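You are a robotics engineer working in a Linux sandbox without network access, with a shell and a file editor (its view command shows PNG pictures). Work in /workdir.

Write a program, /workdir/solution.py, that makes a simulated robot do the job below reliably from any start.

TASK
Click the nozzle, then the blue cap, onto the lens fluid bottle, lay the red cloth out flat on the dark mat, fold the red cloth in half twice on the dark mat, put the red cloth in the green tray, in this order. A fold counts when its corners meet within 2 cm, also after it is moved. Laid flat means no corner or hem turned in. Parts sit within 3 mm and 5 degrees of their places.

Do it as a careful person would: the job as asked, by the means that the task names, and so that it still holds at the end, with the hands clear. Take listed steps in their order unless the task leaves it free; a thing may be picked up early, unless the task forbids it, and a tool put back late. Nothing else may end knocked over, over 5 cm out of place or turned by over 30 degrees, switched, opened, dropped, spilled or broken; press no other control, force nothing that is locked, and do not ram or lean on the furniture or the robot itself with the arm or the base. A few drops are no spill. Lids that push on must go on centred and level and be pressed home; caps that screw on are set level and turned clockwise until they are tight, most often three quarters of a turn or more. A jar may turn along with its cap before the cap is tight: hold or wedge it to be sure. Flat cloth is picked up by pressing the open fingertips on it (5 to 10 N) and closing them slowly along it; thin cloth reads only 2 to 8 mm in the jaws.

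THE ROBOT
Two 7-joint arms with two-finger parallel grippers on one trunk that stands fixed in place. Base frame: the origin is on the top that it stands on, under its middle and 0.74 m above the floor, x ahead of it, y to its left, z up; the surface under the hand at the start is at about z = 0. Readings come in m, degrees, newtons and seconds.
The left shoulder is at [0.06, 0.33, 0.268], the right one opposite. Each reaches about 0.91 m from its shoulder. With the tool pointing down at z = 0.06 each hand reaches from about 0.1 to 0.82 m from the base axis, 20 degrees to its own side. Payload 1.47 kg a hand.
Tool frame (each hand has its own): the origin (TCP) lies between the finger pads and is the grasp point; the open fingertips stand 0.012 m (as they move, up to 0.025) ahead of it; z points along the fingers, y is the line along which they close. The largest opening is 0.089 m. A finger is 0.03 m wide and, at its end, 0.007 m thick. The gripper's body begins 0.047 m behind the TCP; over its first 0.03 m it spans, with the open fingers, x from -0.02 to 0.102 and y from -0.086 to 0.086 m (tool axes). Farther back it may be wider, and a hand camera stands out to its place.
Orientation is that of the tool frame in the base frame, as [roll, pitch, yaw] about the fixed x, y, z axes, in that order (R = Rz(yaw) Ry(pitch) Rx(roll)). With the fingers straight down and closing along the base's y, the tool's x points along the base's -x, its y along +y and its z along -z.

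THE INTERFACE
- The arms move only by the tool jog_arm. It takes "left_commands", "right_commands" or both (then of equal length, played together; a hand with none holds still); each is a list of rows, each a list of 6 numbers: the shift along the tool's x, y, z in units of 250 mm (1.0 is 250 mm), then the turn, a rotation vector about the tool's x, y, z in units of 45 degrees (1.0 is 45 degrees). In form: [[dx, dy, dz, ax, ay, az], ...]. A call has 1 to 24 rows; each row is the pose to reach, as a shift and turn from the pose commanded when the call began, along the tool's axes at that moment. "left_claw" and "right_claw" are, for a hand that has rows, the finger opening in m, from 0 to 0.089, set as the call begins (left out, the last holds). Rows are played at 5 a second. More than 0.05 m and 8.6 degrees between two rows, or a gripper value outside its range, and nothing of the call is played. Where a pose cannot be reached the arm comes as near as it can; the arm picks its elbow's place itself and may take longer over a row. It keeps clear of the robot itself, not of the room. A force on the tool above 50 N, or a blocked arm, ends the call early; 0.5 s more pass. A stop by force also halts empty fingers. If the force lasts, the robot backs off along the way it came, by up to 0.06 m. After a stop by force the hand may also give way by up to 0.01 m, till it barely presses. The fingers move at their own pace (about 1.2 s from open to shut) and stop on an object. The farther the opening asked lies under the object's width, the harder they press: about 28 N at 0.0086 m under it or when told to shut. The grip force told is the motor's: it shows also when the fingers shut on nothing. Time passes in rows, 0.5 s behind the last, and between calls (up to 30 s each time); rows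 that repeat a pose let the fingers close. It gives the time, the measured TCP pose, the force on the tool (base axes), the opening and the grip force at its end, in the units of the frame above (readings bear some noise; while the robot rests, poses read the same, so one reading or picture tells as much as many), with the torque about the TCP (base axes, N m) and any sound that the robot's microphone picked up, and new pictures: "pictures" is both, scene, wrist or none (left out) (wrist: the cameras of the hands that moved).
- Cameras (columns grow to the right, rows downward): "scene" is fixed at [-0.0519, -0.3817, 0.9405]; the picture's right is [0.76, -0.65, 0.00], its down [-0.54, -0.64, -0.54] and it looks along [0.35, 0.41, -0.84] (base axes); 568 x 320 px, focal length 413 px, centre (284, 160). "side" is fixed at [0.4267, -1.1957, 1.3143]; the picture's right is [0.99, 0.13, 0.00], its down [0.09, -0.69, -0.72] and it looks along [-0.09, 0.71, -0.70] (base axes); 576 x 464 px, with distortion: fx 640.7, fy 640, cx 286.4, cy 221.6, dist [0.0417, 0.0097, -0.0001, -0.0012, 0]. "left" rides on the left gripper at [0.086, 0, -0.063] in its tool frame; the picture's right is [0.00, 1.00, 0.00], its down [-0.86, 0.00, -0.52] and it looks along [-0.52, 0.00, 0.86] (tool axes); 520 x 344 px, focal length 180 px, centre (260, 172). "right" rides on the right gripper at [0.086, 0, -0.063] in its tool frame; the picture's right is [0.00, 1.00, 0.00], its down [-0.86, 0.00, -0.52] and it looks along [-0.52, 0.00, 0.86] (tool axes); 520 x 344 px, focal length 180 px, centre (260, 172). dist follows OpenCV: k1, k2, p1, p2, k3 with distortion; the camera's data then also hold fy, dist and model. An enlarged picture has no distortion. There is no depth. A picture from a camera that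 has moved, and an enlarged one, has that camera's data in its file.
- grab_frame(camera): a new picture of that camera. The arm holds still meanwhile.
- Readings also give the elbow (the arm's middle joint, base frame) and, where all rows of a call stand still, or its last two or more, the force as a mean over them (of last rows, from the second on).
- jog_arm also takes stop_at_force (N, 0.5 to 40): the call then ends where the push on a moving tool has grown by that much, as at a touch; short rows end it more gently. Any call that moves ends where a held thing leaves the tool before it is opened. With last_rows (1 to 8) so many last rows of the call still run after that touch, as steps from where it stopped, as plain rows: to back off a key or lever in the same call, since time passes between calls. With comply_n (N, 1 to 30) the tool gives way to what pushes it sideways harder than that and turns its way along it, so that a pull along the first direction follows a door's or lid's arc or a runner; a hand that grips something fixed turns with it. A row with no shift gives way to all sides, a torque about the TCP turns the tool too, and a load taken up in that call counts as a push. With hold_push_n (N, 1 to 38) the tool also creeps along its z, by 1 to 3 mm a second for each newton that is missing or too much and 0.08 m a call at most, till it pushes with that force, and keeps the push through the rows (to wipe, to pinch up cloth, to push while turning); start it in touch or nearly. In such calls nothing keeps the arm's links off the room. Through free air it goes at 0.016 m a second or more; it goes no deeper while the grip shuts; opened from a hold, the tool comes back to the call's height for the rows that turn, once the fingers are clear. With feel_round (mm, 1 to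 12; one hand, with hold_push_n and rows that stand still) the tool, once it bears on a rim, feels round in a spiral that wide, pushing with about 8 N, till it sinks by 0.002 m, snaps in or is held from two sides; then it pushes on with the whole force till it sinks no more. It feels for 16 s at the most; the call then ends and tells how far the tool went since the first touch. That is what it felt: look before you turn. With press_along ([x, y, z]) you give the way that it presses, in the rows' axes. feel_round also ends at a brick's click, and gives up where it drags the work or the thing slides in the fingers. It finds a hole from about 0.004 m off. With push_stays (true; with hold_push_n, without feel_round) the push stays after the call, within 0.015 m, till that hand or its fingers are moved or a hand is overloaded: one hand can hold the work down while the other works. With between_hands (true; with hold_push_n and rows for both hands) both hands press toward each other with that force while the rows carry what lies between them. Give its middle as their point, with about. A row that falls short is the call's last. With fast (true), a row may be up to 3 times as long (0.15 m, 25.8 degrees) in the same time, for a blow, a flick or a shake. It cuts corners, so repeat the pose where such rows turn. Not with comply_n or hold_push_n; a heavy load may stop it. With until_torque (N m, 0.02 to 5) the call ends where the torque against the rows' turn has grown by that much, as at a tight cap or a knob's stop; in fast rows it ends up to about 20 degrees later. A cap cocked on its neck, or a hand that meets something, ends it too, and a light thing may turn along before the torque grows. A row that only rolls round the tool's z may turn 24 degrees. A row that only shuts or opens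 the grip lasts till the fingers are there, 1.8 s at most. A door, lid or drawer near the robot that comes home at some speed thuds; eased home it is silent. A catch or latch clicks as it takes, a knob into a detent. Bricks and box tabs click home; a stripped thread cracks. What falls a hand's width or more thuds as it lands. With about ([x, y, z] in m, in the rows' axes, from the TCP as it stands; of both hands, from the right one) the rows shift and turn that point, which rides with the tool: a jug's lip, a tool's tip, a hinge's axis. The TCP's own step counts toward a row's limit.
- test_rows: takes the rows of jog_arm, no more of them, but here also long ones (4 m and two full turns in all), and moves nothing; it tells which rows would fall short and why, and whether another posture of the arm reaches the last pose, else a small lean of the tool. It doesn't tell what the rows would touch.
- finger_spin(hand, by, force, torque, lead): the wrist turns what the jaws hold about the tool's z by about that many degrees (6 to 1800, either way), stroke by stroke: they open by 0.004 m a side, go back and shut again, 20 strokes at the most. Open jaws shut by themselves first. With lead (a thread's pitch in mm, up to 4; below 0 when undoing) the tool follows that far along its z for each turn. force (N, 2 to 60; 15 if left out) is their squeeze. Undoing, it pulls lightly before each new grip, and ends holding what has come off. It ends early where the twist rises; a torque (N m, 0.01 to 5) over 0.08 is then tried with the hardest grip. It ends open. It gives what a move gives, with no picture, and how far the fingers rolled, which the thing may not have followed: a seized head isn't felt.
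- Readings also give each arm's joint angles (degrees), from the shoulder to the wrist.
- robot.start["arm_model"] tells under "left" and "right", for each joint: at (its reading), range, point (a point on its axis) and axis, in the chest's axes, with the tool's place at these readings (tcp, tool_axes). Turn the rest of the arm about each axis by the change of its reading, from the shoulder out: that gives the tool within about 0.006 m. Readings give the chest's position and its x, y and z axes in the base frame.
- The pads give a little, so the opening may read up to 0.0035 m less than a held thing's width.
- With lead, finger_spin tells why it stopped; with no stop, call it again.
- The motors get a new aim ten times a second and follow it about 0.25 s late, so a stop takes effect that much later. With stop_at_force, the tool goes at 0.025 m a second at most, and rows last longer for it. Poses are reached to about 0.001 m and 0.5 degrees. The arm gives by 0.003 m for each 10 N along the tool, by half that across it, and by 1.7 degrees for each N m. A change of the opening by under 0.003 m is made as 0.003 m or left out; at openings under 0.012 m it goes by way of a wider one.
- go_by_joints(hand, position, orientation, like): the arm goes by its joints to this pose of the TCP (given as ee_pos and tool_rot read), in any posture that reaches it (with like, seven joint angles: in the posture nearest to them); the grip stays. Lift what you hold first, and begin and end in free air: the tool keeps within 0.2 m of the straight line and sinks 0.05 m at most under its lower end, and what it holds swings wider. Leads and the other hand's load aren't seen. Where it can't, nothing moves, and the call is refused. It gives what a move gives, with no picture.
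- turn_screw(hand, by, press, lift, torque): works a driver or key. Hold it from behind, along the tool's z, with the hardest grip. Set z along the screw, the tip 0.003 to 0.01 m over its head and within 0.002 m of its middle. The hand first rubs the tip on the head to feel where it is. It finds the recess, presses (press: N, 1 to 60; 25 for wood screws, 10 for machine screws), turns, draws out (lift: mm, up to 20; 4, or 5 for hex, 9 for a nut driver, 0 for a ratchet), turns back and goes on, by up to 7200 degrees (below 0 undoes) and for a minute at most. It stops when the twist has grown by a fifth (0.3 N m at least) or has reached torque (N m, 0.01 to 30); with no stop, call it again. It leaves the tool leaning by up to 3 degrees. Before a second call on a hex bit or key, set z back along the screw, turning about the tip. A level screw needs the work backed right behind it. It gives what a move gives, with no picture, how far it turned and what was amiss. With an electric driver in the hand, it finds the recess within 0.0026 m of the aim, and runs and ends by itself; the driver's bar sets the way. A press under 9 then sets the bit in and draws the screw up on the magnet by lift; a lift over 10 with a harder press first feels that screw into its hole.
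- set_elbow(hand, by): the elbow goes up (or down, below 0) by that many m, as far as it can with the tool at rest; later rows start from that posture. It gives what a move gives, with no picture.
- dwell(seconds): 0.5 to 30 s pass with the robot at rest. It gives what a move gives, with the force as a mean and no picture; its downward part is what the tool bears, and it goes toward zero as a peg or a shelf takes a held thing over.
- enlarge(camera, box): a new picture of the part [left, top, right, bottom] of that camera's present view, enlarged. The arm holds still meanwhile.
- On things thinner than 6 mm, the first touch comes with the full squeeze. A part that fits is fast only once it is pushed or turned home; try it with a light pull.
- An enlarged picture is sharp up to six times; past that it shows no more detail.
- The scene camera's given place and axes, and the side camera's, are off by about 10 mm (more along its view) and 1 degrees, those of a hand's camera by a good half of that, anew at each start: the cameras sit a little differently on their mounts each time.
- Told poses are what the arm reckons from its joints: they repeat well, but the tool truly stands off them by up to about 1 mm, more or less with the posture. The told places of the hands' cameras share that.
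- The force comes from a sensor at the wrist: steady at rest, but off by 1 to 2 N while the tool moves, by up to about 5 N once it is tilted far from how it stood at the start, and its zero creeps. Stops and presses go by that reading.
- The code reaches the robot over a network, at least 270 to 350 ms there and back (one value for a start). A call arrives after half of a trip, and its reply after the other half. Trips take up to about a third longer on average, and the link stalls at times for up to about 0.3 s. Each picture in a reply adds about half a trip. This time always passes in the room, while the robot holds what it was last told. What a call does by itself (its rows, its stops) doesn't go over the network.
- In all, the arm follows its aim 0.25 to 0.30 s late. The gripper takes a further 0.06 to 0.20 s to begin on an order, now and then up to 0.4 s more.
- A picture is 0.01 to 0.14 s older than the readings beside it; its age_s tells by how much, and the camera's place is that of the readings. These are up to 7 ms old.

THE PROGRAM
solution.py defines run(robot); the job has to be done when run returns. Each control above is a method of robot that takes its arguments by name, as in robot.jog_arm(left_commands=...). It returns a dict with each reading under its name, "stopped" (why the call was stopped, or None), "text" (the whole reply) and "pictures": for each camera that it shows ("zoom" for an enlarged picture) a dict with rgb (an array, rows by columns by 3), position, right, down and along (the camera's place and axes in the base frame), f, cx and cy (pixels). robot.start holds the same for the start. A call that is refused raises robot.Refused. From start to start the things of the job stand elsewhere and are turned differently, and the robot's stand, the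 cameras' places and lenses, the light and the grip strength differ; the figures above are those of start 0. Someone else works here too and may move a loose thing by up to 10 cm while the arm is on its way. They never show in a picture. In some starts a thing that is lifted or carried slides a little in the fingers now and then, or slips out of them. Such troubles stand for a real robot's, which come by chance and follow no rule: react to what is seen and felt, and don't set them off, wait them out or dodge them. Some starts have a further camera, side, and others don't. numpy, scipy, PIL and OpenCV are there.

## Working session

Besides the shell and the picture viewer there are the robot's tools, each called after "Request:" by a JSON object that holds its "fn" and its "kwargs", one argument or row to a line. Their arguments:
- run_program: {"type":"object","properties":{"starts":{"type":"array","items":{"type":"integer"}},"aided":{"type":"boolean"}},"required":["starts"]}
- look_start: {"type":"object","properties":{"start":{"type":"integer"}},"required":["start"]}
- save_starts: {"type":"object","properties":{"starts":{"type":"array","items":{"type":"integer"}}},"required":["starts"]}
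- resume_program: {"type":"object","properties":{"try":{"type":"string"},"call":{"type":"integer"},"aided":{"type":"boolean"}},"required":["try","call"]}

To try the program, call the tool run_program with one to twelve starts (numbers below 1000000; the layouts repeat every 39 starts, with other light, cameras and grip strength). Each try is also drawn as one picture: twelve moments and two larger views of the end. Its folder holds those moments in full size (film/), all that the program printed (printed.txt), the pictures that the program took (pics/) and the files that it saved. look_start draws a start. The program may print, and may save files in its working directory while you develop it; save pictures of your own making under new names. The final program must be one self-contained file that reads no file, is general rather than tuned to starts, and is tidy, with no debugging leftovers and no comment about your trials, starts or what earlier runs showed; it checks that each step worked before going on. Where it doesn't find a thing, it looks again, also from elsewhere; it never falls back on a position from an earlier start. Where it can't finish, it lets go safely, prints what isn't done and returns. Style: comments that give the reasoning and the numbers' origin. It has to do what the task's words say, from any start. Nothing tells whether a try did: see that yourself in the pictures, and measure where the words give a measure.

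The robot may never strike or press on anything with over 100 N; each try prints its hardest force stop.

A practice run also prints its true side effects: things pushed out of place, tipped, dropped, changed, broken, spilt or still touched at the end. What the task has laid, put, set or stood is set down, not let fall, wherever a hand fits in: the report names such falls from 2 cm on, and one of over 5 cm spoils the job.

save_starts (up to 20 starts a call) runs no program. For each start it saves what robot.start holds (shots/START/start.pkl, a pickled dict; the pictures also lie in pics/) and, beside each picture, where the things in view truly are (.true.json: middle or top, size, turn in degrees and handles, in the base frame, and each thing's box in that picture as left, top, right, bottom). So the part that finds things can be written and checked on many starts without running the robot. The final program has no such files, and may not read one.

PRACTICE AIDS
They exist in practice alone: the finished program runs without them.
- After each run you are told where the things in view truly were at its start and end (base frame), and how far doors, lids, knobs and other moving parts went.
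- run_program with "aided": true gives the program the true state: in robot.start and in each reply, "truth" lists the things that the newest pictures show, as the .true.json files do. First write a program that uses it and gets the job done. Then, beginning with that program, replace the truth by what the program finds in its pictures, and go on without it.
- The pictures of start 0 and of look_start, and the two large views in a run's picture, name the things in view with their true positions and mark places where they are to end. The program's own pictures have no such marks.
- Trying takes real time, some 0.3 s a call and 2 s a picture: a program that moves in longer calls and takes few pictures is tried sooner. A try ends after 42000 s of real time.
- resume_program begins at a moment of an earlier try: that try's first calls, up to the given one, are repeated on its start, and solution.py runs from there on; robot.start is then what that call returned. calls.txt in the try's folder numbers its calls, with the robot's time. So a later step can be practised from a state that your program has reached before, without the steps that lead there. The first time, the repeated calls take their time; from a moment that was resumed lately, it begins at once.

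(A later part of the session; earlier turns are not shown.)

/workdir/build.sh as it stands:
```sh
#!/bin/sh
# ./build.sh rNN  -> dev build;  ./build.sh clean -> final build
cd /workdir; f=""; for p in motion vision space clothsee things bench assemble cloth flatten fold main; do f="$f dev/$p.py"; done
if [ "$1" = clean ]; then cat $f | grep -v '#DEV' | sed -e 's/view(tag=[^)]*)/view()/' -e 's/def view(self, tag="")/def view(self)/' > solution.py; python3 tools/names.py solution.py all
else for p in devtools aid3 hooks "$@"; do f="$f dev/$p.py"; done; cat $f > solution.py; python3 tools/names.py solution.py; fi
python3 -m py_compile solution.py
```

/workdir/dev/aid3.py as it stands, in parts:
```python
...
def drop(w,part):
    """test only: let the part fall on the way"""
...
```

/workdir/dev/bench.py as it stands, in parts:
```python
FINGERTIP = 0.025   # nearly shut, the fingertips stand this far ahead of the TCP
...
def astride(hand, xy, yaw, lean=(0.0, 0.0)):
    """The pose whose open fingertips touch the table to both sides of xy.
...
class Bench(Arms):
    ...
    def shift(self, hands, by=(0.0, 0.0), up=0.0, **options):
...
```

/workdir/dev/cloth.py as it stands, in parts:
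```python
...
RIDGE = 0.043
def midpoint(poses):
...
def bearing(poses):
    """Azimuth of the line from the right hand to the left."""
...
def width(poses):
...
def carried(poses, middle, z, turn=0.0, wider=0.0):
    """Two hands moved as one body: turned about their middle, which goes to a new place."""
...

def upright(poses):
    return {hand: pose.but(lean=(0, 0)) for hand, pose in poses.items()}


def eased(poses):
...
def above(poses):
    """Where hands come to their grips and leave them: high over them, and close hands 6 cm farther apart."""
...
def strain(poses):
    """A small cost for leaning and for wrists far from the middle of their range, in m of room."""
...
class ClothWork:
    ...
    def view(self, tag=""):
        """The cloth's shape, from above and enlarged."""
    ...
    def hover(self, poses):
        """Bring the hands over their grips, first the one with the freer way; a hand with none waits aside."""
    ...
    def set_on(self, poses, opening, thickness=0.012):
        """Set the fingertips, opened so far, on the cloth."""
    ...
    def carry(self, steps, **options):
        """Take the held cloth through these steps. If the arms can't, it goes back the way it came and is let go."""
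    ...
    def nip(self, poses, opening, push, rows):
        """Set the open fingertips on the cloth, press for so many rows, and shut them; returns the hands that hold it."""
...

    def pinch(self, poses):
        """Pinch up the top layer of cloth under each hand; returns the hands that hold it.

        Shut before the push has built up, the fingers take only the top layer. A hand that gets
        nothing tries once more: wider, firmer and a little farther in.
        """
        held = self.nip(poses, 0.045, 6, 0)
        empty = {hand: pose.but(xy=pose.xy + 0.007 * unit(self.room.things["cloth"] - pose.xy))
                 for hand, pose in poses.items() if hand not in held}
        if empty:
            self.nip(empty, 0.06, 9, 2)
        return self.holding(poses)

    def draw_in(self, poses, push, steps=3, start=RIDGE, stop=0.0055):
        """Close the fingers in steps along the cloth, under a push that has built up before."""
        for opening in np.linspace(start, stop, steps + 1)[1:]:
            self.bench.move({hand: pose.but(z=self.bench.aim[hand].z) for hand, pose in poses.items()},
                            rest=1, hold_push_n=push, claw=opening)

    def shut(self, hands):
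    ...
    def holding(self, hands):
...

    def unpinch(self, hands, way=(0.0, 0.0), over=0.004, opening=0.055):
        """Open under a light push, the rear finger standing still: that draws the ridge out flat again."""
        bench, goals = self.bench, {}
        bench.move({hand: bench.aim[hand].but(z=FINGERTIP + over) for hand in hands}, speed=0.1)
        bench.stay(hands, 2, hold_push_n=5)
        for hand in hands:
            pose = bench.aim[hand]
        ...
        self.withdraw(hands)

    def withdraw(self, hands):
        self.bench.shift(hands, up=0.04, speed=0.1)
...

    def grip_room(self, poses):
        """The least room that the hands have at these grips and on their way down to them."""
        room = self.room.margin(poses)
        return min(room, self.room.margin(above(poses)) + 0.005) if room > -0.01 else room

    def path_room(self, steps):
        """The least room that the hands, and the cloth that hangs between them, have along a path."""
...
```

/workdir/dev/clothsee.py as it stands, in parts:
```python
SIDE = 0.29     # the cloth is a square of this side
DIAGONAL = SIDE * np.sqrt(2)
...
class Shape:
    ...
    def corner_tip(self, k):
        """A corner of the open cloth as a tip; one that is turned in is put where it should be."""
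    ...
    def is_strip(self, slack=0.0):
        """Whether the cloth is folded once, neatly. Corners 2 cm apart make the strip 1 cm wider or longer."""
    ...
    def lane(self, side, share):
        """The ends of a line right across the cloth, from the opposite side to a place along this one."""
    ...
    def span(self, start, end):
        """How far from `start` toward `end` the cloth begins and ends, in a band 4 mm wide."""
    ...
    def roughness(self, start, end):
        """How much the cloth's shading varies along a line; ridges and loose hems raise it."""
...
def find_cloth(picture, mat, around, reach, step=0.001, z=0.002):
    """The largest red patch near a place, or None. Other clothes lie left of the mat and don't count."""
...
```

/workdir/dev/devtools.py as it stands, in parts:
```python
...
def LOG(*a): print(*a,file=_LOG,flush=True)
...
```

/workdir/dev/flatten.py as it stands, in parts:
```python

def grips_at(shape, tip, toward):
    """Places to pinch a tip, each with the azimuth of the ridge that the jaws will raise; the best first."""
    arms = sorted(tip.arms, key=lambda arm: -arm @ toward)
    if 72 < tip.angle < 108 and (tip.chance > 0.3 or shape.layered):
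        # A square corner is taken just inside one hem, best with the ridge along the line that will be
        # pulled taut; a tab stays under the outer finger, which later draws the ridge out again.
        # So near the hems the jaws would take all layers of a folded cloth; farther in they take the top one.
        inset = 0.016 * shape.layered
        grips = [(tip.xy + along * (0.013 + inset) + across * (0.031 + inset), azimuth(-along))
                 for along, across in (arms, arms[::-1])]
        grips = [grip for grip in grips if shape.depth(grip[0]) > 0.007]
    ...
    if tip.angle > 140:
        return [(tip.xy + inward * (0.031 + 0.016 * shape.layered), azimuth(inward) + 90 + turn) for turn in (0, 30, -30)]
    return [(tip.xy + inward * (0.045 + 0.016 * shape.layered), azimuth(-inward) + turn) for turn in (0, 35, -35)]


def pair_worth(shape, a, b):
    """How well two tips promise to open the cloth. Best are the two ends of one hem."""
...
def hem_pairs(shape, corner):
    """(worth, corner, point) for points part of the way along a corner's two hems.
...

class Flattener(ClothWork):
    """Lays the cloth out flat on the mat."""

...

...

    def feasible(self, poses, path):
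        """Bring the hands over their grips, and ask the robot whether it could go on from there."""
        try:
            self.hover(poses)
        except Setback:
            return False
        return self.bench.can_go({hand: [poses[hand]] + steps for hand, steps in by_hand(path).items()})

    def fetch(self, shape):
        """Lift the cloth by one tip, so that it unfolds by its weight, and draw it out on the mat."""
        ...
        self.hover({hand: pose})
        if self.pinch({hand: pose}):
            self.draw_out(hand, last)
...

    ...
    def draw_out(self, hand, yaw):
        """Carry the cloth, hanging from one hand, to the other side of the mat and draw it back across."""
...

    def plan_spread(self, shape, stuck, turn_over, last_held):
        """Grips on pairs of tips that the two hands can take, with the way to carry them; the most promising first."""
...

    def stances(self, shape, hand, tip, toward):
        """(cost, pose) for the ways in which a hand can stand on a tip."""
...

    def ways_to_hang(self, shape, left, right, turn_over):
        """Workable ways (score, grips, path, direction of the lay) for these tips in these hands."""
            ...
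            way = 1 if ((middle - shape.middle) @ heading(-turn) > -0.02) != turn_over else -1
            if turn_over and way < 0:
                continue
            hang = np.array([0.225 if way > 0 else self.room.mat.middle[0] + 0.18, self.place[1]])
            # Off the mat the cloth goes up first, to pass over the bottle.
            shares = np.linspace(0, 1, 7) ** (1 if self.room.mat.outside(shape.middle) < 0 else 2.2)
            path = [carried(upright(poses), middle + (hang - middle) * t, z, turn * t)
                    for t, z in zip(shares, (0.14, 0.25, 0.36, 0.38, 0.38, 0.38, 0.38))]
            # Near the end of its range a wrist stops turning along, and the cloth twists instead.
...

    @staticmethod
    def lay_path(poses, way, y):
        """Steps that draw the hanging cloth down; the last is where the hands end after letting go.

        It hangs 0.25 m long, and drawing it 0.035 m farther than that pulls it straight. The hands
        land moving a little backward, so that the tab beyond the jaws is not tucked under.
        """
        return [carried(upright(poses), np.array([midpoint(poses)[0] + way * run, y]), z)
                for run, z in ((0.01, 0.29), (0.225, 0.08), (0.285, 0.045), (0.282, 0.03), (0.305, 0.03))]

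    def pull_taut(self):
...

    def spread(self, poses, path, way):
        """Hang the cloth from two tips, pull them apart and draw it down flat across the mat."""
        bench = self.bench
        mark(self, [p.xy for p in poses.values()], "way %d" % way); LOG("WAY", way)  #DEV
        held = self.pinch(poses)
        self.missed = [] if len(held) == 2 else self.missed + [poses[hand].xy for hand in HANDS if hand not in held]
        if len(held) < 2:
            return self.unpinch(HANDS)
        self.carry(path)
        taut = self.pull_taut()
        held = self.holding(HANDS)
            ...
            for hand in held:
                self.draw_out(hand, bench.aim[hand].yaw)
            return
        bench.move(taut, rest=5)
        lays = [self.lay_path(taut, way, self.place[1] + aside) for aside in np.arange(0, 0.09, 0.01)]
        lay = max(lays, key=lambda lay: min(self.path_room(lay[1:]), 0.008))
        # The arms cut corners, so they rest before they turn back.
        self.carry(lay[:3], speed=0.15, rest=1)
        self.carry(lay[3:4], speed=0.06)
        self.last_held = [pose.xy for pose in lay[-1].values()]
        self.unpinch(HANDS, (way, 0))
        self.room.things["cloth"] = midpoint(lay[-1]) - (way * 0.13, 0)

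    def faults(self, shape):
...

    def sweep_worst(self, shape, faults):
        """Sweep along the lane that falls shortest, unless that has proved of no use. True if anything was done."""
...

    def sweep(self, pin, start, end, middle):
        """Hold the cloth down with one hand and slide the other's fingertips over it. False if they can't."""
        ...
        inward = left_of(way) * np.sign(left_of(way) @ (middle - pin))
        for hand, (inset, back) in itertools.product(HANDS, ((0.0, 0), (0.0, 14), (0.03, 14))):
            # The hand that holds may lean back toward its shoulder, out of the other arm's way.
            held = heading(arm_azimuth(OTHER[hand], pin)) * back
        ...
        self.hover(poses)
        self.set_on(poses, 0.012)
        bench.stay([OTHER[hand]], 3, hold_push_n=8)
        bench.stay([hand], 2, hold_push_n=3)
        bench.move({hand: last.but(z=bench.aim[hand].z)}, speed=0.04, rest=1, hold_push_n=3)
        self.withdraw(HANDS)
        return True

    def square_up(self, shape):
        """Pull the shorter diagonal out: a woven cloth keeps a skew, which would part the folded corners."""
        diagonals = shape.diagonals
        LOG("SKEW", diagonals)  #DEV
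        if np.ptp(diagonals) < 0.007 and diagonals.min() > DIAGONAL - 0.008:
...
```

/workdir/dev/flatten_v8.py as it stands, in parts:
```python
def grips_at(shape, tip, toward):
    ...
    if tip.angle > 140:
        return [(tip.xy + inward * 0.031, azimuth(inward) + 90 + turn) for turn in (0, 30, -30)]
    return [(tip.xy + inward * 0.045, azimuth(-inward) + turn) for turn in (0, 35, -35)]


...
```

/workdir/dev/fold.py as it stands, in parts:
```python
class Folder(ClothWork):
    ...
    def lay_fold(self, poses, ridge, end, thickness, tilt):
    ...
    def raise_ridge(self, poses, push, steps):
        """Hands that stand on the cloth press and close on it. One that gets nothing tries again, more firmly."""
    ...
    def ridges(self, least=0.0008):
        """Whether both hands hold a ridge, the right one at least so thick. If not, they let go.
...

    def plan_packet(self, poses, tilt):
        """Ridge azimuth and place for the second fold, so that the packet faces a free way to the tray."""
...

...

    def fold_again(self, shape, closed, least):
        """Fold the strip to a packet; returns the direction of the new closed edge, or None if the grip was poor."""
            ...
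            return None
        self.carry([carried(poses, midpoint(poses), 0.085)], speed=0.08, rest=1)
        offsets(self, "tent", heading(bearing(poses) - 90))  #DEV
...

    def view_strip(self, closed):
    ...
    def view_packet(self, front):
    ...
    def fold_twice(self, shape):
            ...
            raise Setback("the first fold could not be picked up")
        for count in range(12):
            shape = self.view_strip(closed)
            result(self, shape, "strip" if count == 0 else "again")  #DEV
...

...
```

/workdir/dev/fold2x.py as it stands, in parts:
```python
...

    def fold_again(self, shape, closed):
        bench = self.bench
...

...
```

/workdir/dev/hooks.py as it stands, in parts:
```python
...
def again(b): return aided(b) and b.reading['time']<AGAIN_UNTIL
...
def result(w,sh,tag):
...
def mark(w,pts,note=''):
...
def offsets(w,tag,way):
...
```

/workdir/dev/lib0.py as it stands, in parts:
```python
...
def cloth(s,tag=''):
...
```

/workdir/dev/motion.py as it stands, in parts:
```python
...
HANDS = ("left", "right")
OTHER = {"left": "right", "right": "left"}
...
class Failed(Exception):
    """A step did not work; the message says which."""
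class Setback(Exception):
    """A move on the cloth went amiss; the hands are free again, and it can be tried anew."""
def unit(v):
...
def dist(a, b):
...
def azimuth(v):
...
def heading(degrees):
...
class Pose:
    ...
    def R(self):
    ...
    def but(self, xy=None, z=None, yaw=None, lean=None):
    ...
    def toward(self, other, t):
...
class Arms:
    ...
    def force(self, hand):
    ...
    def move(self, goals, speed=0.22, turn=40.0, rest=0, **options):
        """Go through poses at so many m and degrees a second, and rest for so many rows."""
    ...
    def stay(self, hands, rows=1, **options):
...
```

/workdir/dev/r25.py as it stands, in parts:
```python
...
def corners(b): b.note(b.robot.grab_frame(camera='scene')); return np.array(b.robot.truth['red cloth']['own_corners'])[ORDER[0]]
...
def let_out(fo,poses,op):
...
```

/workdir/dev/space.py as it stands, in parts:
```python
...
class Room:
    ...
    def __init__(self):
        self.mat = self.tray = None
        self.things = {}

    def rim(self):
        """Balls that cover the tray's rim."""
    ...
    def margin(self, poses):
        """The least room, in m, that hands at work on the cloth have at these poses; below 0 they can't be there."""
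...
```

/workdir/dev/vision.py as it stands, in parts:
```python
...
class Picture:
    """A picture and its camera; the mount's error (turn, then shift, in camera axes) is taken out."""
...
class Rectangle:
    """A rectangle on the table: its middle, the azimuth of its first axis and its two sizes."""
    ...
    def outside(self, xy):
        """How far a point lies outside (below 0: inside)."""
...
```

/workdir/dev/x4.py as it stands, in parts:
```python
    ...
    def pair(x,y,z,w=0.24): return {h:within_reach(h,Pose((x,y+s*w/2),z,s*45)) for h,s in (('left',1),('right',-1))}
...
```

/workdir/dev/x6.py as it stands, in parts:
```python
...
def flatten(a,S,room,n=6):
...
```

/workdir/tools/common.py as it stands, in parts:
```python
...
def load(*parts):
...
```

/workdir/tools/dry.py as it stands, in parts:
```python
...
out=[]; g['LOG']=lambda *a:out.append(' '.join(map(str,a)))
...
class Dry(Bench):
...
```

```bash
cd /workdir && python3 - <<'E'
p='/workdir/dev/cloth.py'; s=open(p).read()
s=s.replace('''def upright(poses):
    return {hand: pose.but(lean=(0, 0)) for hand, pose in poses.items()}
''','''def upright(poses):
    """The hands stood up straight over their fingertips."""
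    return {hand: pose.but(xy=pose.xy + FINGERTIP * pose.R[:2, 2], lean=(0, 0)) for hand, pose in poses.items()}
''')
a=s.index('    def pinch(self, poses):'); b=s.index('    def draw_in(')
s=s[:a]+'''    def pinch(self, poses, layered=False):
        """Pinch up the cloth under each hand; returns the hands that hold it.

        A hand that gets nothing tries once more: wider, firmer and a little farther in. Where the
        cloth lies in layers, a hand tries until it has the top one alone; a firm push favours that.
        """
        held = self.nip(poses, 0.045, 6, 0)
        empty = {hand: pose.but(xy=pose.xy + 0.007 * unit(self.room.things["cloth"] - pose.xy))
                 for hand, pose in poses.items() if hand not in held}
        if empty:
            self.nip(empty, 0.06, 9, 2)
        for _ in range(4 * layered):
            thick = {hand: pose for hand, pose in poses.items()
                     if not 0.0006 < self.bench.opening(hand) < 1.12 * self.room.ridge}
            if thick:
                self.let_out(thick, opening=0.049)
                self.nip(thick, 0.045, 12, 3)
        return self.holding(poses)

'''+s[b:]
a=s.index('    def unpinch(self'); b=s.index('    def withdraw(')
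s=s[:a]+'''    def let_out(self, hands, way=(0.0, 0.0), opening=0.055):
        """Open under a light push, the rear finger standing still: that draws the ridge out flat again."""
        bench, goals = self.bench, {}
        bench.move({hand: bench.aim[hand].but(z=FINGERTIP + 0.005) for hand in hands}, speed=0.1)
        bench.stay(hands, 2, hold_push_n=5)
        for hand in hands:
            pose = bench.aim[hand]
            jaws = heading(pose.yaw + 90)
            goals[hand] = pose.but(xy=pose.xy + jaws * 0.45 * opening * np.clip(1.6 * jaws @ way, -1, 1))
        bench.move(goals, speed=0.03, rest=2, claw=opening, hold_push_n=5)

    def unpinch(self, hands, way=(0.0, 0.0)):
        self.let_out(hands, way)
        self.withdraw(hands)

'''+s[b:]
s=s.replace('''        """The least room that the hands have at these grips and on their way down to them."""
        room = self.room.margin(poses)
        return min(room, self.room.margin(above(poses)) + 0.005) if room > -0.01 else room
''','''        """The least room that the hands have at these grips and on their way down; a hand with none waits aside."""
        waiting = self.bench.parking
        room = self.room.margin({**waiting, **poses})
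        return min(room, self.room.margin({**waiting, **above(poses)}) + 0.005) if room > -0.01 else room
''')
open(p,'w').write(s)

p='/workdir/dev/space.py'; s=open(p).read()
s=s.replace('''        self.things = {}
''','''        self.things = {}
        self.ridge = 0.0022     # what a ridge of one layer of cloth reads in the jaws, until the first fold tells
''')
open(p,'w').write(s)

p='/workdir/dev/flatten.py'; s=open(p).read()
s=s.replace('''    if 72 < tip.angle < 108 and (tip.chance > 0.3 or shape.layered):
''','''    if tip.square or (shape.layered and 72 < tip.angle < 108):
''')
s=s.replace('''        # So near the hems the jaws would take all layers of a folded cloth; farther in they take the top one.
        inset = 0.016 * shape.layered
        grips = [(tip.xy + along * (0.013 + inset) + across * (0.031 + inset), azimuth(-along))
''','''        grips = [(tip.xy + along * (0.013 + tip.turned_in) + across * 0.031, azimuth(-along))
''')
s=s.replace("inward * (0.031 + 0.016 * shape.layered)","inward * 0.031").replace("inward * (0.045 + 0.016 * shape.layered)","inward * 0.045")
a=s.index('class Flattener'); b=s.index('    def feasible(')
s=s[:a]+'''def tip_pairs(shape):
    """(worth, tip, tip) for all ways to take up a cloth that isn't open yet."""
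    pairs = [(pair_worth(shape, a, b), a, b) for a, b in itertools.combinations(shape.tips, 2)]
    return pairs + [pair for tip in shape.tips if tip.chance > 0.4 for pair in hem_pairs(shape, tip)]


def side_pairs(shape, avoid):
    """(worth, corner, corner) for the four sides of an open cloth. The side toward `avoid` had better hang free."""
    tips = [shape.corner_tip(k) for k in range(4)]
    return [(5 + a.chance + b.chance - (a.turned_in > 0) - (b.turned_in > 0) - unit(a.xy + b.xy - 2 * shape.middle) @ avoid, a, b)
            for a, b in zip(tips, np.roll(tips, -1))]


class Flattener(ClothWork):
    """Lays the cloth out flat on the mat."""

    def __init__(self, bench):
        super().__init__(bench)
        self.random = np.random.default_rng(0)
        self.begin()
        # The flat cloth is to lie as far right as tray and bottle allow, for the right arm's reach.
        mat = self.room.mat
        for y in np.arange(max(mat.middle[1] - 0.06, 0.10), mat.middle[1] + 0.08, 0.01):
            sheet = Rectangle((0.41, y), 0, (SIDE + 0.08, SIDE))
            hem = np.linspace(*sheet.corners()[2:], 9)
            if self.room.tray.outside(hem).min() > 0.04 and sheet.outside(self.room.things["bottle"]) > 0.07:
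                break
        self.place = sheet.middle

    def begin(self):
        self.areas, self.missed = [], []        # the areas that led to a hang, and where a pinch came up empty
        self.chanciness = 0.0                   # grows with every hang, so that no choice is repeated for ever
        self.rehung = 0                         # how often the open cloth has been hung anew with this face up
        self.forget_lie()

    def forget_lie(self):
        """Drop what is known about the way the cloth lies now."""
        self.last_held, self.held_side, self.turned = [], np.zeros(2), False
        self.swept, self.swept_ears, self.pulls = [], [], 0

    def lay_flat(self, loose):
        """Spread the cloth by its best corners until it lies open, then sweep out what is left.

        After a fold that failed, `loose` tells where the cloth's own corners lie.
        """
        self.begin()
        for count in itertools.count():
            if self.bench.reading["time"] > PATIENCE:
                raise Failed("the cloth would not lie flat")
            shape = self.view(tag="flat")
            try:
                if count == 0 and loose and shape.area < 0.6 * SIDE ** 2:
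                    self.unfold(shape, loose)
                elif not self.lies_open(shape):
                    self.open_up(shape)
                elif not self.touch_up(shape, 0.0001 * np.clip(count - 12, 0, 20)):
                    return shape
            except Setback as setback:
                print("Trying again:", setback)

    def lies_open(self, shape):
        # Turned over, the cloth has the strip that was held lying on its top, and is that much shorter.
        area, side = (0.64, 0.18) if self.turned else (0.78, 0.21)
        return shape.area > area * SIDE ** 2 and shape.sides.min() > side and shape.missing.max() < 0.06

    def unfold(self, shape, loose):
        """Lift a strip by the top layer at its two loose corners, or a packet at its one."""
        shape.layered = True
        for tip in shape.tips:
            tip.chance = np.exp(-min(dist(tip.xy, xy) for xy in loose) / 0.06)
        self.hang_anew(shape, tip_pairs(shape) if len(loose) == 2 else [])

    def open_up(self, shape):
        """Hang a cloth that lies in folds from its most promising tips."""
        area = shape.area / SIDE ** 2
        stuck = any(area < before + 0.03 for before in self.areas[-1:])
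        self.areas.append(area)
        self.rehung = 0
        if area < 0.6 and len(self.areas) > 3 and max(self.areas[-3:]) < max(self.areas[:-3]) + 0.03:
            # Three times in vain: the hands keep taking several layers at once. Hung from one layer, the others drop.
            shape.layered, self.areas = True, []
            return self.hang_anew(shape, [])
        # The same two tips again would only bring the same result.
        self.hang_anew(shape, [(worth - 2.0 * (stuck and self.was_held(a.xy) and self.was_held(b.xy)), a, b)
                               for worth, a, b in tip_pairs(shape)])

    def was_held(self, xy):
        return any(dist(xy, held) < 0.07 for held in self.last_held)

    def touch_up(self, shape, slack):
        """Do the one thing that the open cloth needs most. False if it lies flat already.

        Creases add up with handling and shorten the cloth, so its measures may fall short by some slack.
        """
        on_mat = self.room.mat.outside(shape.line).max() < 0 < self.room.tray.outside(shape.line).min() - 0.005
        faults, turn_over = self.faults(shape), False
        LOG("FAULTS", [(round(1000 * f[0]), f[1], f[2]) for f in faults if f[0] > 0.008], "angles", shape.angles.round(), "on mat", on_mat, "rehung", self.rehung)  #DEV
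        # A large flap falls open when the cloth hangs; a small one has set, and is swept open if it lies on top.
        if on_mat and (self.turned or self.rehung or max(faults)[0] < 0.032):
            if self.sweep_ear(shape):
                return True
            if not self.turned and not shape.ears.any():
                if self.sweep_worst(shape, faults):
                    return True
                # Creases shorten a lane a little, but a turned hem costs 15 mm and 5 % of the area.
                if max(faults)[0] < 0.015 + slack:
                    self.pulls += 1
                    if self.pulls <= 3 and self.square_up(shape):
                        return True
                    if shape.diagonals.min() > DIAGONAL - 0.01 - slack and shape.hems.min() > SIDE - 0.01 - slack \\
                            and shape.area > (SIDE - 0.0007 - slack) ** 2:
                        return False
            # What has hung free and been swept, and is still there, is folded under: it has to come to the top.
            has_set = any(not self.was_held(corner) for corner in shape.corners[shape.ears & (shape.angles > 119)])
            turn_over = not self.turned and (has_set or self.rehung >= 2 and (shape.ears.any() or max(faults)[0] > 0.012))
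        self.rehung, self.areas = 0 if turn_over else self.rehung + 1, []
        self.hang_anew(shape, side_pairs(shape, self.held_side * (3.0 if self.turned else 0.4)), turn_over)
        return True

    def hang_anew(self, shape, pairs, turn_over=False):
        """Spread the cloth by two tips, or if no two can be had, fetch it by one."""
        self.forget_lie()
        for poses, path, way in itertools.islice(self.plan_spread(shape, pairs, turn_over), 4):
            if self.feasible(poses, path):
                self.turned = self.spread(poses, path, way, shape.layered) and turn_over
                return
        self.fetch(shape)

'''+s[b:]
s=s.replace("if self.pinch({hand: pose}):","if self.pinch({hand: pose}, shape.layered):")
a=s.index('    def plan_spread('); b=s.index('    def stances(')
s=s[:a]+'''    def plan_spread(self, shape, offers, turn_over):
        """Grips on pairs of tips that the two hands can take, with the way to carry them; the most promising first."""
        pairs = []
        for worth, a, b in offers:
            missed = sum(min(dist(xy, a.xy), dist(xy, b.xy)) < 0.05 for xy in self.missed)
            # The arms are cramped where they draw the cloth toward the robot.
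            cramped = shape.area > 0.5 * SIDE ** 2 and unit(2 * shape.middle - a.xy - b.xy)[0] > 0.4 and not turn_over
            if dist(a.xy, b.xy) > 0.12 and worth > 0:
                pairs.append((worth + self.chanciness * self.random.random() - missed - 0.7 * cramped, a, b))
        self.chanciness = min(self.chanciness + 0.1, 0.5)
        for _, a, b in sorted(pairs, key=lambda pair: -pair[0])[:12]:
            ways = [*self.ways_to_hang(shape, a, b, turn_over), *self.ways_to_hang(shape, b, a, turn_over)]
            if ways:
                LOG("PAIR", a.k, b.k, round(dist(a.xy, b.xy), 2), "worth %.2f" % _, "over", turn_over)  #DEV
                yield max(ways, key=lambda option: option[0])[1:]

'''+s[b:]
s=s.replace('''            if turn_over and way < 0:
                continue
''','')
s=s.replace('''            path = [carried(upright(poses), middle + (hang - middle) * t, z, turn * t)
''','''            slack = np.clip(width(poses) - 0.2, 0, 0.02)
            path = [carried(upright(poses), middle + (hang - middle) * t, z, turn * t, -slack)
''')
s=s.replace('''        It hangs 0.25 m long, and drawing it 0.035 m farther than that pulls it straight. The hands
        land moving a little backward, so that the tab beyond the jaws is not tucked under.
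        """
        return [carried(upright(poses), np.array([midpoint(poses)[0] + way * run, y]), z)
                for run, z in ((0.01, 0.29), (0.225, 0.08), (0.285, 0.045), (0.282, 0.03), (0.305, 0.03))]
''','''        Its lower hem hangs 0.275 m under the hands and first skims the mat, which uncurls it. Drawing
        it 0.035 m farther than it is long pulls it straight. The hands land moving a little
        backward, so that the tab beyond the jaws is not tucked under.
        """
        steps = ((0.0, 0.285), (0.08, 0.258), (0.16, 0.2), (0.225, 0.12), (0.285, 0.045), (0.282, 0.03), (0.305, 0.03))
        return [carried(upright(poses), np.array([midpoint(poses)[0] + way * run, y]), z) for run, z in steps]
''')
s=s.replace('''    def spread(self, poses, path, way):
        """Hang the cloth from two tips, pull them apart and draw it down flat across the mat."""''','''    def spread(self, poses, path, way, layered):
        """Hang the cloth from two tips, pull them apart and draw it down flat across the mat. True if that was done."""''')
s=s.replace("held = self.pinch(poses)\n","held = self.pinch(poses, layered)\n")
s=s.replace('''        if len(held) < 2:
            return self.unpinch(HANDS)
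''','''        if len(held) < 2:
            self.unpinch(HANDS)
            return False
''')
s=s.replace('''                self.draw_out(hand, bench.aim[hand].yaw)
            return
''','''                self.draw_out(hand, bench.aim[hand].yaw)
            return False
''')
s=s.replace("min(self.path_room(lay[1:]), 0.008)","min(self.path_room(lay[3:]), 0.008)")
s=s.replace('''        self.carry(lay[:3], speed=0.15, rest=1)
        self.carry(lay[3:4], speed=0.06)
        self.last_held = [pose.xy for pose in lay[-1].values()]
        self.unpinch(HANDS, (way, 0))
        self.room.things["cloth"] = midpoint(lay[-1]) - (way * 0.13, 0)
''','''        self.carry(lay[:-2], speed=0.15, rest=1)
        self.carry(lay[-2:-1], speed=0.06)
        self.last_held, self.held_side = [pose.xy for pose in lay[-1].values()], np.array([way, 0.0])
        self.unpinch(HANDS, self.held_side)
        self.room.things["cloth"] = midpoint(lay[-1]) - self.held_side * 0.13
        return True
''')
a=s.index('    def sweep_worst('); b=s.index('    def sweep(self')
s=s[:a]+'''    def sweep_ear(self, shape):
        """Sweep once along a hem and out over a dog-ear. True if anything was done."""
        for k in np.flatnonzero(shape.ears):
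            corner = shape.corners[k]
            under_strip = self.turned and (corner - shape.middle) @ self.held_side > 0
            if under_strip or any(dist(corner, xy) < 0.06 for xy in self.swept_ears):
                continue
            self.swept_ears.append(corner)
            # The hands work best side by side.
            lanes = sorted((shape.lane(k, 0.06), shape.lane(k - 1, 0.94)), key=lambda lane: abs(lane[1][0] - lane[0][0]))
            if self.sweep_lane(shape, *lanes[0], 1.5 * shape.missing[k]):
                return True
        return False

    def sweep_worst(self, shape, faults):
        """Sweep along the lane that falls shortest, unless that has proved of no use. True if anything was done."""
        options, swept = [], self.swept
        for shortfall, side, share in faults:
            start, end = shape.lane(side, share)
            # The fault lies at the end where the outline falls back, or else where the shading is uneven.
            cut = dist(start, end) - shape.span(start, end)[1]
            start, end = shape.lane(side, np.clip(share, 0.06, 0.94))
            way = unit(end - start)
            rough = shape.roughness(end - way * 0.08, end - way * 0.006)
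            in_vain = [was for xy, along, was in swept if was < shortfall + 0.004
                       and dist(xy, end) < 0.06 and (along @ way > 0.7 or shortfall > 0.014)]
            if shortfall > 0.008 and not in_vain and sum(was < shortfall + 0.004 for _, _, was in swept[-2:]) < 2:
                options.append((shortfall + 2 * cut + rough / 50 + 0.004 * way @ self.held_side, shortfall, start, end))
        for _, shortfall, start, end in sorted(options, key=lambda option: -option[0]) if len(swept) < 6 else []:
            if self.sweep_lane(shape, start, end, shortfall):
                swept.append((end, unit(end - start), shortfall))
                return True
        return False

    def sweep_lane(self, shape, start, end, shortfall):
        """Sweep out a lane's far end, with both hands or else with one. False if there is no room for either."""
        way, length = unit(end - start), dist(start, end)
        # The finger starts behind the free edge of anything that is folded back, as far as the
        # 0.125 m between the hands allow, and runs out past the hem.
        pin = np.clip(length - 0.2, 0.022, 0.045)
        begin = max(length - shortfall - 0.035, pin + 0.125)
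        return self.sweep(*(start + way * run for run in (pin, begin, min(SIDE + 0.012, length + 0.07))), shape.middle) \\
            or self.smooth(end - way * (min(shortfall, 0.03) + 0.025), way)

    def smooth(self, start, way):
        """Press the shut fingers on the cloth and open them: the rear one holds it, the front one sweeps."""
        bench, opening, options = self.bench, 0.069, []
        for hand, turn in itertools.product(HANDS, (90, -90)):
            first = astride(hand, start, azimuth(way) + turn)
            last = first.but(xy=first.xy + way * opening / 2)
            room = min(self.grip_room({hand: first}), self.grip_room({hand: last}))
            options.append((min(room, 0.015) - strain({hand: first}) - (room < 0), room, hand, first, last))
        _, room, hand, first, last = max(options, key=lambda option: option[0])
        LOG("SMOOTH room %.3f" % room, hand, start, way)  #DEV
        if room < 0:
            return False
        mark(self, [start, start + way * opening], "smooth")  #DEV
        self.hover({hand: first})
        self.set_on({hand: first}, 0.012)
        bench.stay([hand], 2, hold_push_n=5)
        # The fingertips draw back as they part; in steps, the push keeps up with that.
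        for share in (0.4, 0.7, 1.0):
            bench.move({hand: first.toward(last, share).but(z=bench.aim[hand].z)},
                       speed=0.035, rest=1, hold_push_n=5, claw=share * opening)
        self.withdraw([hand])
        return True

'''+s[b:]
s=s.replace('''        for hand, (inset, back) in itertools.product(HANDS, ((0.0, 0), (0.0, 14), (0.03, 14))):
''','''        # The arms don't cross.
        hands = [hand for hand, side in zip(HANDS, (1, -1)) if side * (end - pin)[1] > -0.08]
        for hand, (inset, back) in itertools.product(hands, ((0.0, 0), (0.0, 14), (0.03, 14))):
''')
s=s.replace('''        self.set_on(poses, 0.012)
        bench.stay([OTHER[hand]], 3, hold_push_n=8)
        bench.stay([hand], 2, hold_push_n=3)
        bench.move({hand: last.but(z=bench.aim[hand].z)}, speed=0.04, rest=1, hold_push_n=3)
        self.withdraw(HANDS)
''','''        self.set_on(poses, 0.012)
        bench.stay([OTHER[hand]], 3, hold_push_n=8)
        bench.stay([hand], 2, hold_push_n=3)
        bench.move({hand: last.but(z=bench.aim[hand].z)}, speed=0.04, rest=1, hold_push_n=3)
        # A finger that drags much harder than it presses has caught in a wrinkle, and would lift the cloth.
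        if -bench.force(hand)[:2] @ way > 5:
            LOG("SNAG", bench.force(hand))  #DEV
            bench.shift([hand], -way * 0.015, 0.003, speed=0.05)
            bench.stay(HANDS, 2, claw=0.025)
        self.withdraw(HANDS)
''')
open(p,'w').write(s)
E
grep -n "SWEEP" -A14 runs/059_start11/log.txt | grep -E "hold_push_n': 3" | cut -c1-150 | head -24; grep -n "^def \|^class \|    def " dev/flatten.py | wc -l
```

```text
110-  #104 jog_arm t226.1 real658 {'hold_push_n': 3} | l n2 [0.2851, 0.3042, 0.0266] F[-1.2, -0.3, 6.6] w0.0115 g0.0 J[3, -19, 4, 176, 4, 24, 3] 
111-  #105 jog_arm t229.0 real670 {'hold_push_n': 3} | l n10 [0.2839, 0.3694, 0.0267] F[0.3, -2.9, 3.8] w0.0122 g0.6 J[-8, -18, -3, 176, -3, 24, -9] 
126-  #119 jog_arm t253.9 real714 {'hold_push_n': 3} | l n2 [0.3074, 0.0917, 0.0264] F[-0.4, 0.2, 4.6] w0.0125 g0.0 J[61, 2, -17, 155, 2, 22, -51] 
127-  #120 jog_arm t256.9 real725 {'hold_push_n': 3} | l n10 [0.2367, 0.097, 0.0265] F[2.6, -0.3, 3.3] w0.0128 g1.1 J[63, -6, -12, 165, -4, 21, -38] 
255-  #233 jog_arm t490.7 real1420 {'hold_push_n': 3} | l n2 [0.3087, 0.0725, 0.0266] F[-0.7, 0.1, 5.2] w0.0125 g0.7 J[59, 4, -13, 152, 2, 23, -46] 
256-  #234 jog_arm t493.6 real1430 {'hold_push_n': 3} | l n10 [0.2392, 0.0747, 0.0262] F[2.0, -0.4, 2.9] w0.0128 g1.3 J[63, -3, -8, 162, -2, 21, -34] 
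272-  #249 jog_arm t523.2 real1465 {'hold_push_n': 3} | l n2 [0.3054, 0.335, 0.0262] F[-1.7, -0.7, 6.6] w0.0122 g0.1 J[-4, -15, 4, 174, 2, 21, 87] 
273-  #250 jog_arm t526.5 real1478 {'hold_push_n': 3} | l n9 [0.2462, 0.3368, 0.0291] F[6.9, -0.4, 0.0] w0.0122 g1.9 J[-4, -22, 3, 176, 2, 37, 85] 
481-  #437 jog_arm t945.1 real3069 {'hold_push_n': 3} | r n2 [0.5206, 0.1942, 0.0265] F[-1.0, -1.3, 4.2] w0.0115 g0.0 J[48, 61, 2, 57, -2, 62, 52] 
482-  #438 jog_arm t949.4 real3086 {'hold_push_n': 3} | r n17 [0.5136, 0.0728, 0.0253] F[-0.6, 1.2, 2.6] w0.0115 g0.0 J[40, 41, 2, 94, -2, 46, 45] 
498-  #453 jog_arm t978.0 real3126 {'hold_push_n': 3} | r n2 [0.4327, 0.0962, 0.0266] F[-0.9, -1.1, 3.2] w0.0115 g0.1 J[42, 34, 8, 105, -7, 41, -38] 
499-  #454 jog_arm t982.3 real3144 {'hold_push_n': 3} | r n17 [0.555, 0.0983, 0.0254] F[-1.9, -1.2, 2.3] w0.0115 g0.0 J[36, 50, 7, 77, -7, 54, -47] 
515-  #469 jog_arm t1013.2 real3183 {'hold_push_n': 3} | r n2 [0.4563, 0.1012, 0.0265] F[-0.6, -1.1, 2.9] w0.0122 g0.1 J[50, 37, -3, 100, 2, 43, -48] 
516-  #470 jog_arm t1017.3 real3200 {'hold_push_n': 3} | r n16 [0.5681, 0.1068, 0.0254] F[-1.3, -1.6, 2.3] w0.0125 g0.6 J[42, 54, -2, 71, 2, 56, -54] 
544-  #495 jog_arm t1064.9 real3265 {'hold_push_n': 3} | l n2 [0.3085, 0.3251, 0.0262] F[-1.1, -1.3, 7.3] w0.0122 g0.1 J[-12, -15, 17, 173, 13, 21, -4
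545-  #496 jog_arm t1067.8 real3275 {'hold_push_n': 3} | l n10 [0.3027, 0.3965, 0.0264] F[-0.2, -2.9, 1.2] w0.0125 g0.6 J[-22, -14, 8, 173, 6, 21, -16
32
```

```bash
cd /workdir && python3 - <<'E'
p='/workdir/dev/flatten.py'; s=open(p).read()
s=s.replace('''        self.forget_lie()
        for poses, path, way in itertools.islice(self.plan_spread(shape, pairs, turn_over), 4):
            if self.feasible(poses, path):
                self.turned = self.spread(poses, path, way, shape.layered) and turn_over
                return
''','''        for poses, path, way in itertools.islice(self.plan_spread(shape, pairs, turn_over), 4):
            if self.feasible(poses, path):
                return self.spread(poses, path, way, shape.layered, turn_over)
''')
s=s.replace('''    def spread(self, poses, path, way, layered):
        """Hang the cloth from two tips, pull them apart and draw it down flat across the mat. True if that was done."""''','''    def spread(self, poses, path, way, layered, turn_over):
        """Hang the cloth from two tips, pull them apart and draw it down flat across the mat."""''')
s=s.replace('''            self.unpinch(HANDS)
            return False
        self.carry(path)
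''','''            return self.unpinch(HANDS)
        self.forget_lie()
        self.carry(path)
''')
s=s.replace('''                self.draw_out(hand, bench.aim[hand].yaw)
            return False
''','''                self.draw_out(hand, bench.aim[hand].yaw)
            return
''')
s=s.replace('''        self.last_held, self.held_side = [pose.xy for pose in lay[-1].values()], np.array([way, 0.0])
''','''        self.last_held, self.held_side, self.turned = [pose.xy for pose in lay[-1].values()], np.array([way, 0.0]), turn_over
''')
s=s.replace('''- self.held_side * 0.13
        return True
''','''- self.held_side * 0.13
''')
s=s.replace('''        if self.pinch({hand: pose}, shape.layered):
''','''        if self.pinch({hand: pose}, shape.layered):
            self.forget_lie()
''')
s=s.replace('''

def grips_at(''','''
PATIENCE = 3000     # seconds of the robot's time after which no new attempt on the cloth is begun


def grips_at(''',1)
open(p,'w').write(s)

p='/workdir/dev/fold.py'; s=open(p).read()
a=s.index('''        self.hover(poses)
        self.set_on(poses, RIDGE)
        self.raise_ridge(poses, 7, 3)
        self.shut(HANDS)
        if not self.ridges():'''); b=s.index('    def plan_packet(')
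s=s[:a]+'''        if not self.take_ridge(poses, [0.0008] * 4):
            return None
        self.room.ridge = float(np.clip(min(map(self.bench.opening, HANDS)), 0.0018, 0.0024))
        self.carry([carried(poses, midpoint(poses), 0.10)], speed=0.1, rest=1)
        offsets(self, "tent", heading(bearing(poses) - 90))  #DEV
        return self.lay_fold(carried(poses, midpoint(poses), 0.10, wider=0.003), ridge, end, 0.006, tilt)

    def take_ridge(self, poses, least):
        """Pinch with both hands until each holds a ridge, the right one at least as thick as told for that try.

        From 6 mm on, a piece of cloth is wedged flat across the jaws. The hands try again on the very
        spot, where the cloth has a crease by then; a new look would only add another beside it.
        """
        bench, push = self.bench, 7
        self.hover(poses)
        for thickness in least:
            self.set_on(poses, RIDGE)
            bench.stay(HANDS, 3, hold_push_n=push)
            self.draw_in(poses, push)
            if len(self.shut(HANDS)) < 2:
                push = min(push + 4, 15)
            elif max(map(bench.opening, HANDS)) < 0.006 and bench.opening("right") >= thickness:
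                return True
            self.let_out(HANDS, opening=RIDGE + 0.004)
        self.withdraw(HANDS)
        return False

'''+s[b:]
s=s.replace("def fold_again(self, shape, closed, least):","def fold_again(self, shape, closed):")
a=s.index('''        self.hover(poses)
        self.set_on(poses, RIDGE)
        self.raise_ridge(poses, 7, 3)
        self.shut(HANDS)
        if not self.ridges(least):'''); b=s.index("        self.carry([carried(poses, midpoint(poses), 0.085)]")
s=s[:a]+'''        # Often the jaws squeeze the inner layer out of the ridge at the open edge; the opening tells.
        # With all of it in the jaws they read twice as much as for one layer, with its tip a quarter more.
        if not self.take_ridge(poses, self.room.ridge * np.repeat((1.7, 1.45, 1.2), (5, 3, 4))):
            return None
'''+s[b:]
a=s.index("        for count in range(12):\n            shape = self.view_strip"); b=s.index("    @staticmethod\n    def closed_side")
s=s[:a]+'''        for count in range(3):
            shape = self.view_strip(closed)
            result(self, shape, "strip" if count == 0 else "again")  #DEV
            if not shape.is_strip(0.004 if count else 0.0):
                raise Setback("the first fold is askew")
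            try:
                front = self.fold_again(shape, closed)
            except Setback as setback:
                print("Trying again:", setback)
                continue
            if front is not None:
                return self.view_packet(front), front
        raise Setback("the strip could not be picked up")

'''+s[b:]
open(p,'w').write(s)
E
./build.sh r22; sed -n 1,30p dev/flatten.py
```

```text
PATIENCE = 3000     # seconds of the robot's time after which no new attempt on the cloth is begun


def grips_at(shape, tip, toward):
    """Places to pinch a tip, each with the azimuth of the ridge that the jaws will raise; the best first."""
    arms = sorted(tip.arms, key=lambda arm: -arm @ toward)
    if tip.square or (shape.layered and 72 < tip.angle < 108):
        # A square corner is taken just inside one hem, best with the ridge along the line that will be
        # pulled taut; a tab stays under the outer finger, which later draws the ridge out again.
        grips = [(tip.xy + along * (0.013 + tip.turned_in) + across * 0.031, azimuth(-along))
                 for along, across in (arms, arms[::-1])]
        grips = [grip for grip in grips if shape.depth(grip[0]) > 0.007]
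        if grips:
            return grips
    # Otherwise go in toward the bulk of the cloth nearby: a crease made close to a corner stays as a dog-ear.
    cloth = shape.plan.place(np.argwhere(shape.mask)[::5, ::-1])
    inward = unit(cloth[np.linalg.norm(cloth - tip.xy, axis=1) < 0.06].mean(axis=0) - tip.xy)
    if tip.angle > 140:
        return [(tip.xy + inward * 0.031, azimuth(inward) + 90 + turn) for turn in (0, 30, -30)]
    return [(tip.xy + inward * 0.045, azimuth(-inward) + turn) for turn in (0, 35, -35)]


def pair_worth(shape, a, b):
    """How well two tips promise to open the cloth. Best are the two ends of one hem."""
    length, worth = dist(a.xy, b.xy), 0.0
    for tip, other in ((a, b), (b, a)):
        aside = np.degrees(np.arccos(np.clip(max(arm @ unit(other.xy - tip.xy) for arm in tip.arms), -1, 1)))
        worth += tip.chance * np.interp(aside, (12, 35), (2.0, 1.0))
    # Tips farther apart than a hem is long would fold the cloth to a triangle.
```

```bash
cd /workdir && cat > tools/dry2.py <<'E'
import sys
exec(open('/workdir/tools/dry.py').read().split("if __name__")[0])
Dry.force=lambda s,h:np.zeros(3)
Dry.opening=lambda s,h:0.002
def act():
    p=[l for l in out if l.startswith(('PAIR','SWEEP','SMOOTH','FETCH','WAY'))]
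    return ''.join({'PA':lambda l:'p'+''.join(x[-1] for x in l.split()[1:3])+('o' if 'True' in l else ''),'WA':lambda l:'+' if '-1' not in l else '-','SW':lambda l:'x' if 'room -' in l else 'sw','SM':lambda l:'X' if 'room -' in l else 'sm','FE':lambda l:'F'}[l[:2]](l) for l in p)
lo=float(sys.argv[2]); only=sys.argv[3].split(',') if len(sys.argv)>3 else None
for f in sorted(glob.glob('/workdir/runs/%s*/data.pkl'%sys.argv[1])):
    st=int(f.split('start')[1].split('/')[0]); row=[]
    if only and str(st) not in only: continue
    for d in pickle.load(open(f,'rb')):
        if d.get('tag')!='flat' or d['truth']['lies_open']<lo or len(row)>11: continue
        b=Dry(st); sh=find_cloth(Picture(d['pic'],d['mount']),b.room.mat,d['mid'],0.26); C=np.array(d['truth']['own_corners'])
        for t in sh.tips: q=np.linalg.norm(C[:,:2]-t.xy,axis=1); t.k=int(np.argmin(q)) if q.min()<0.011 else None
        fl=Flattener(b); res=[]; t0=time.time()
        for k in range(2 if sh.ears.any() else 1):
            out.clear(); b.aim=dict(b.parking); it=iter([sh]); fl.view=lambda tag:next(it); begin=fl.begin; fl.begin=lambda:None
            try: fl.lay_flat([]); res.append('OK'); break
            except StopIteration: res.append(act())
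            if 'p' in res[-1]: break
        row.append('%d:%.2f%s:%s%s%s'%(d['n'],d['truth']['lies_open'],'e'*int(sh.ears.sum()),'>'.join(res),'{%d}'%(time.time()-t0) if time.time()-t0>6 else '','(%d)'%(b.worst*1000) if b.worst<-0.005 else ''))
    print(st,*row,flush=True)
E
(timeout 560 python3 tools/dry2.py 059 0.7 0,4,5,8,9,11 > /tmp/a.txt 2>&1 & timeout 560 python3 tools/dry2.py 059 0.7 12,13,14,16,17,20 > /tmp/b.txt 2>&1; wait); cat /tmp/a.txt /tmp/b.txt
```

```text
0 3:0.89:sw 4:0.93:sw 5:0.94:sw 6:0.94:sw 7:0.94:sw 8:0.75:p01- 9:0.78:p01- 10:0.78:p01-(-5) 11:0.96:sw 12:0.98:OK
11 3:0.73:p32+(-6) 4:0.93:sw 5:0.96:sw 6:0.97:OK 9:0.77:p30+ 10:0.84:p30- 11:0.96:sw 12:0.98:sw 18:0.71e:pe0- 20:0.88ee:p01- 21:0.91ee:p01- 22:0.91ee:p01-
4 8:0.78:p01+ 9:0.88:p01- 10:0.95:p23+ 11:0.94e:p23+ 12:0.93e:p23+ 13:0.94e:p30+ 14:0.94e:p30+ 15:0.93e:p30+ 16:0.92e:p30+ 17:0.95e:p30+ 18:0.93:p30+ 19:0.93e:p30+
5 3:0.72:p32+ 4:0.95:sw 5:0.96:sw 6:0.99:OK 15:0.92e:p23+ 16:0.95e:sw>p23o+ 17:0.94e:sw>p23o+ 18:0.95e:sw>p23o+ 19:0.96e:sw>p23o+ 20:0.96e:sw>p23o+ 21:0.96e:sw>p23o+ 22:0.73:pe0+
8 3:0.95:p01- 4:0.96:sw 5:0.99:OK 9:0.82:p01+ 10:0.87:p30+ 11:0.90:p01- 12:0.88:p30+ 13:0.87:p01-(-6) 14:0.85:p01- 15:0.95e:p01- 16:0.96:sw 17:0.98:OK
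9 3:0.96:sw 4:0.97:sw 5:0.98:OK 11:0.70e:p03- 12:0.88:p30+ 13:0.90:p23+ 14:0.91:p23+ 15:0.89:sw 16:0.90:xsm 17:0.90:p23+ 18:0.91:xsm 19:0.80:p23+
12 4:0.81:p23+ 5:0.79:p23+ 6:0.79:p23+ 7:0.80:p30+ 10:0.90:p23+ 11:0.91:p23+ 12:0.89e:p23+ 13:0.93e:p23+ 14:0.79:p01+ 15:0.81:p01- 16:0.83:p23+ 17:0.85:p23+
13 3:0.93e:p23+ 4:0.93e:p23+ 5:0.93e:p23+ 6:0.94e:p23+ 7:0.95e:p23+ 8:0.96e:p23+ 9:0.94e:p23+ 10:0.83ee:p01+ 11:0.84e:p01- 12:0.85e:p01- 16:0.82e:p23+ 17:0.76e:p0h+
14 3:0.94:sw 4:0.96:sw 5:0.99:OK 22:0.79:p23- 23:0.86ee:p23- 24:0.92ee:p23- 25:0.92ee:p23-(-9) 26:0.91e:p01-
16 4:0.95:sw 5:0.96:sw 6:0.99:OK 13:0.87:sw 14:0.87:p01- 15:0.90:p01- 16:0.90:p01- 17:0.92:p01- 18:0.82:p01- 19:0.84:p01- 20:0.85:p01- 21:0.86:xsm
17 3:0.82:p01- 4:0.94:p01- 5:0.95:p01- 6:0.96:p30+ 7:0.94:sw 8:0.97:OK 9:0.92:sw 10:0.94:OK 15:0.86e:p23+ 16:0.86e:p23+ 17:0.89e:p23+ 18:0.90e:p23+
20 3:0.91e:sw>p23o+ 4:0.97e:sw>p23+ 5:0.95e:sw>p12o+ 6:0.96e:sw>p23o+ 7:0.99e:sw>p23o+ 8:0.83e:p30+ 9:0.82e:p01+ 10:0.84e:p01-(-6) 11:0.84e:p01+ 12:0.88e:p0e- 13:0.95e:p01- 14:0.97:sw
```

```bash
cd /workdir && python3 tools/sheet.py 4 400 runs/059_start17/v_09flat.jpg runs/059_start17/v_10flat.jpg runs/059_start20/v_04flat.jpg runs/059_start20/v_07flat.jpg runs/059_start5/v_16flat.jpg runs/059_start5/v_20flat.jpg runs/059_start8/v_03flat.jpg runs/059_start17/v_06flat.jpg; grep -h "^LOOK 10 \|^LOOK 9 " runs/059_start17/log.txt | cut -c1-330; grep -h "^LOOK 7 " runs/059_start20/log.txt | cut -c1-330
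```

```text
LOOK 9 flat call 179 t 372.3 area 0.976 open 0.92 top 0.017 sides [291. 264. 290. 303.] miss [11. -4.  5.  4.] d [294, 281, 268, 287, 404, 395] [(0, 92), (1, 102), (2, 76), (3, 73), (None, 155)] hems [281. 266. 290. 292.]
LOOK 10 flat call 194 t 402.0 area 1.006 open 0.94 top 0.015 sides [289. 279. 291. 300.] miss [ 8. -3. -1.  2.] d [293, 288, 281, 291, 408, 407] [(0, 96), (1, 97), (2, 91), (3, 79)] hems [288. 281. 292. 293.]
LOOK 7 flat call 125 t 247.4 area 1.033 open 0.99 top 0.006 sides [294. 296. 291. 293.] miss [11.  2. -0. -0.] d [284, 282, 295, 293, 417, 399] [(0, 86), (None, 136), (None, 126), (2, 93), (3, 82)] hems [280. 293. 293. 295.]
```

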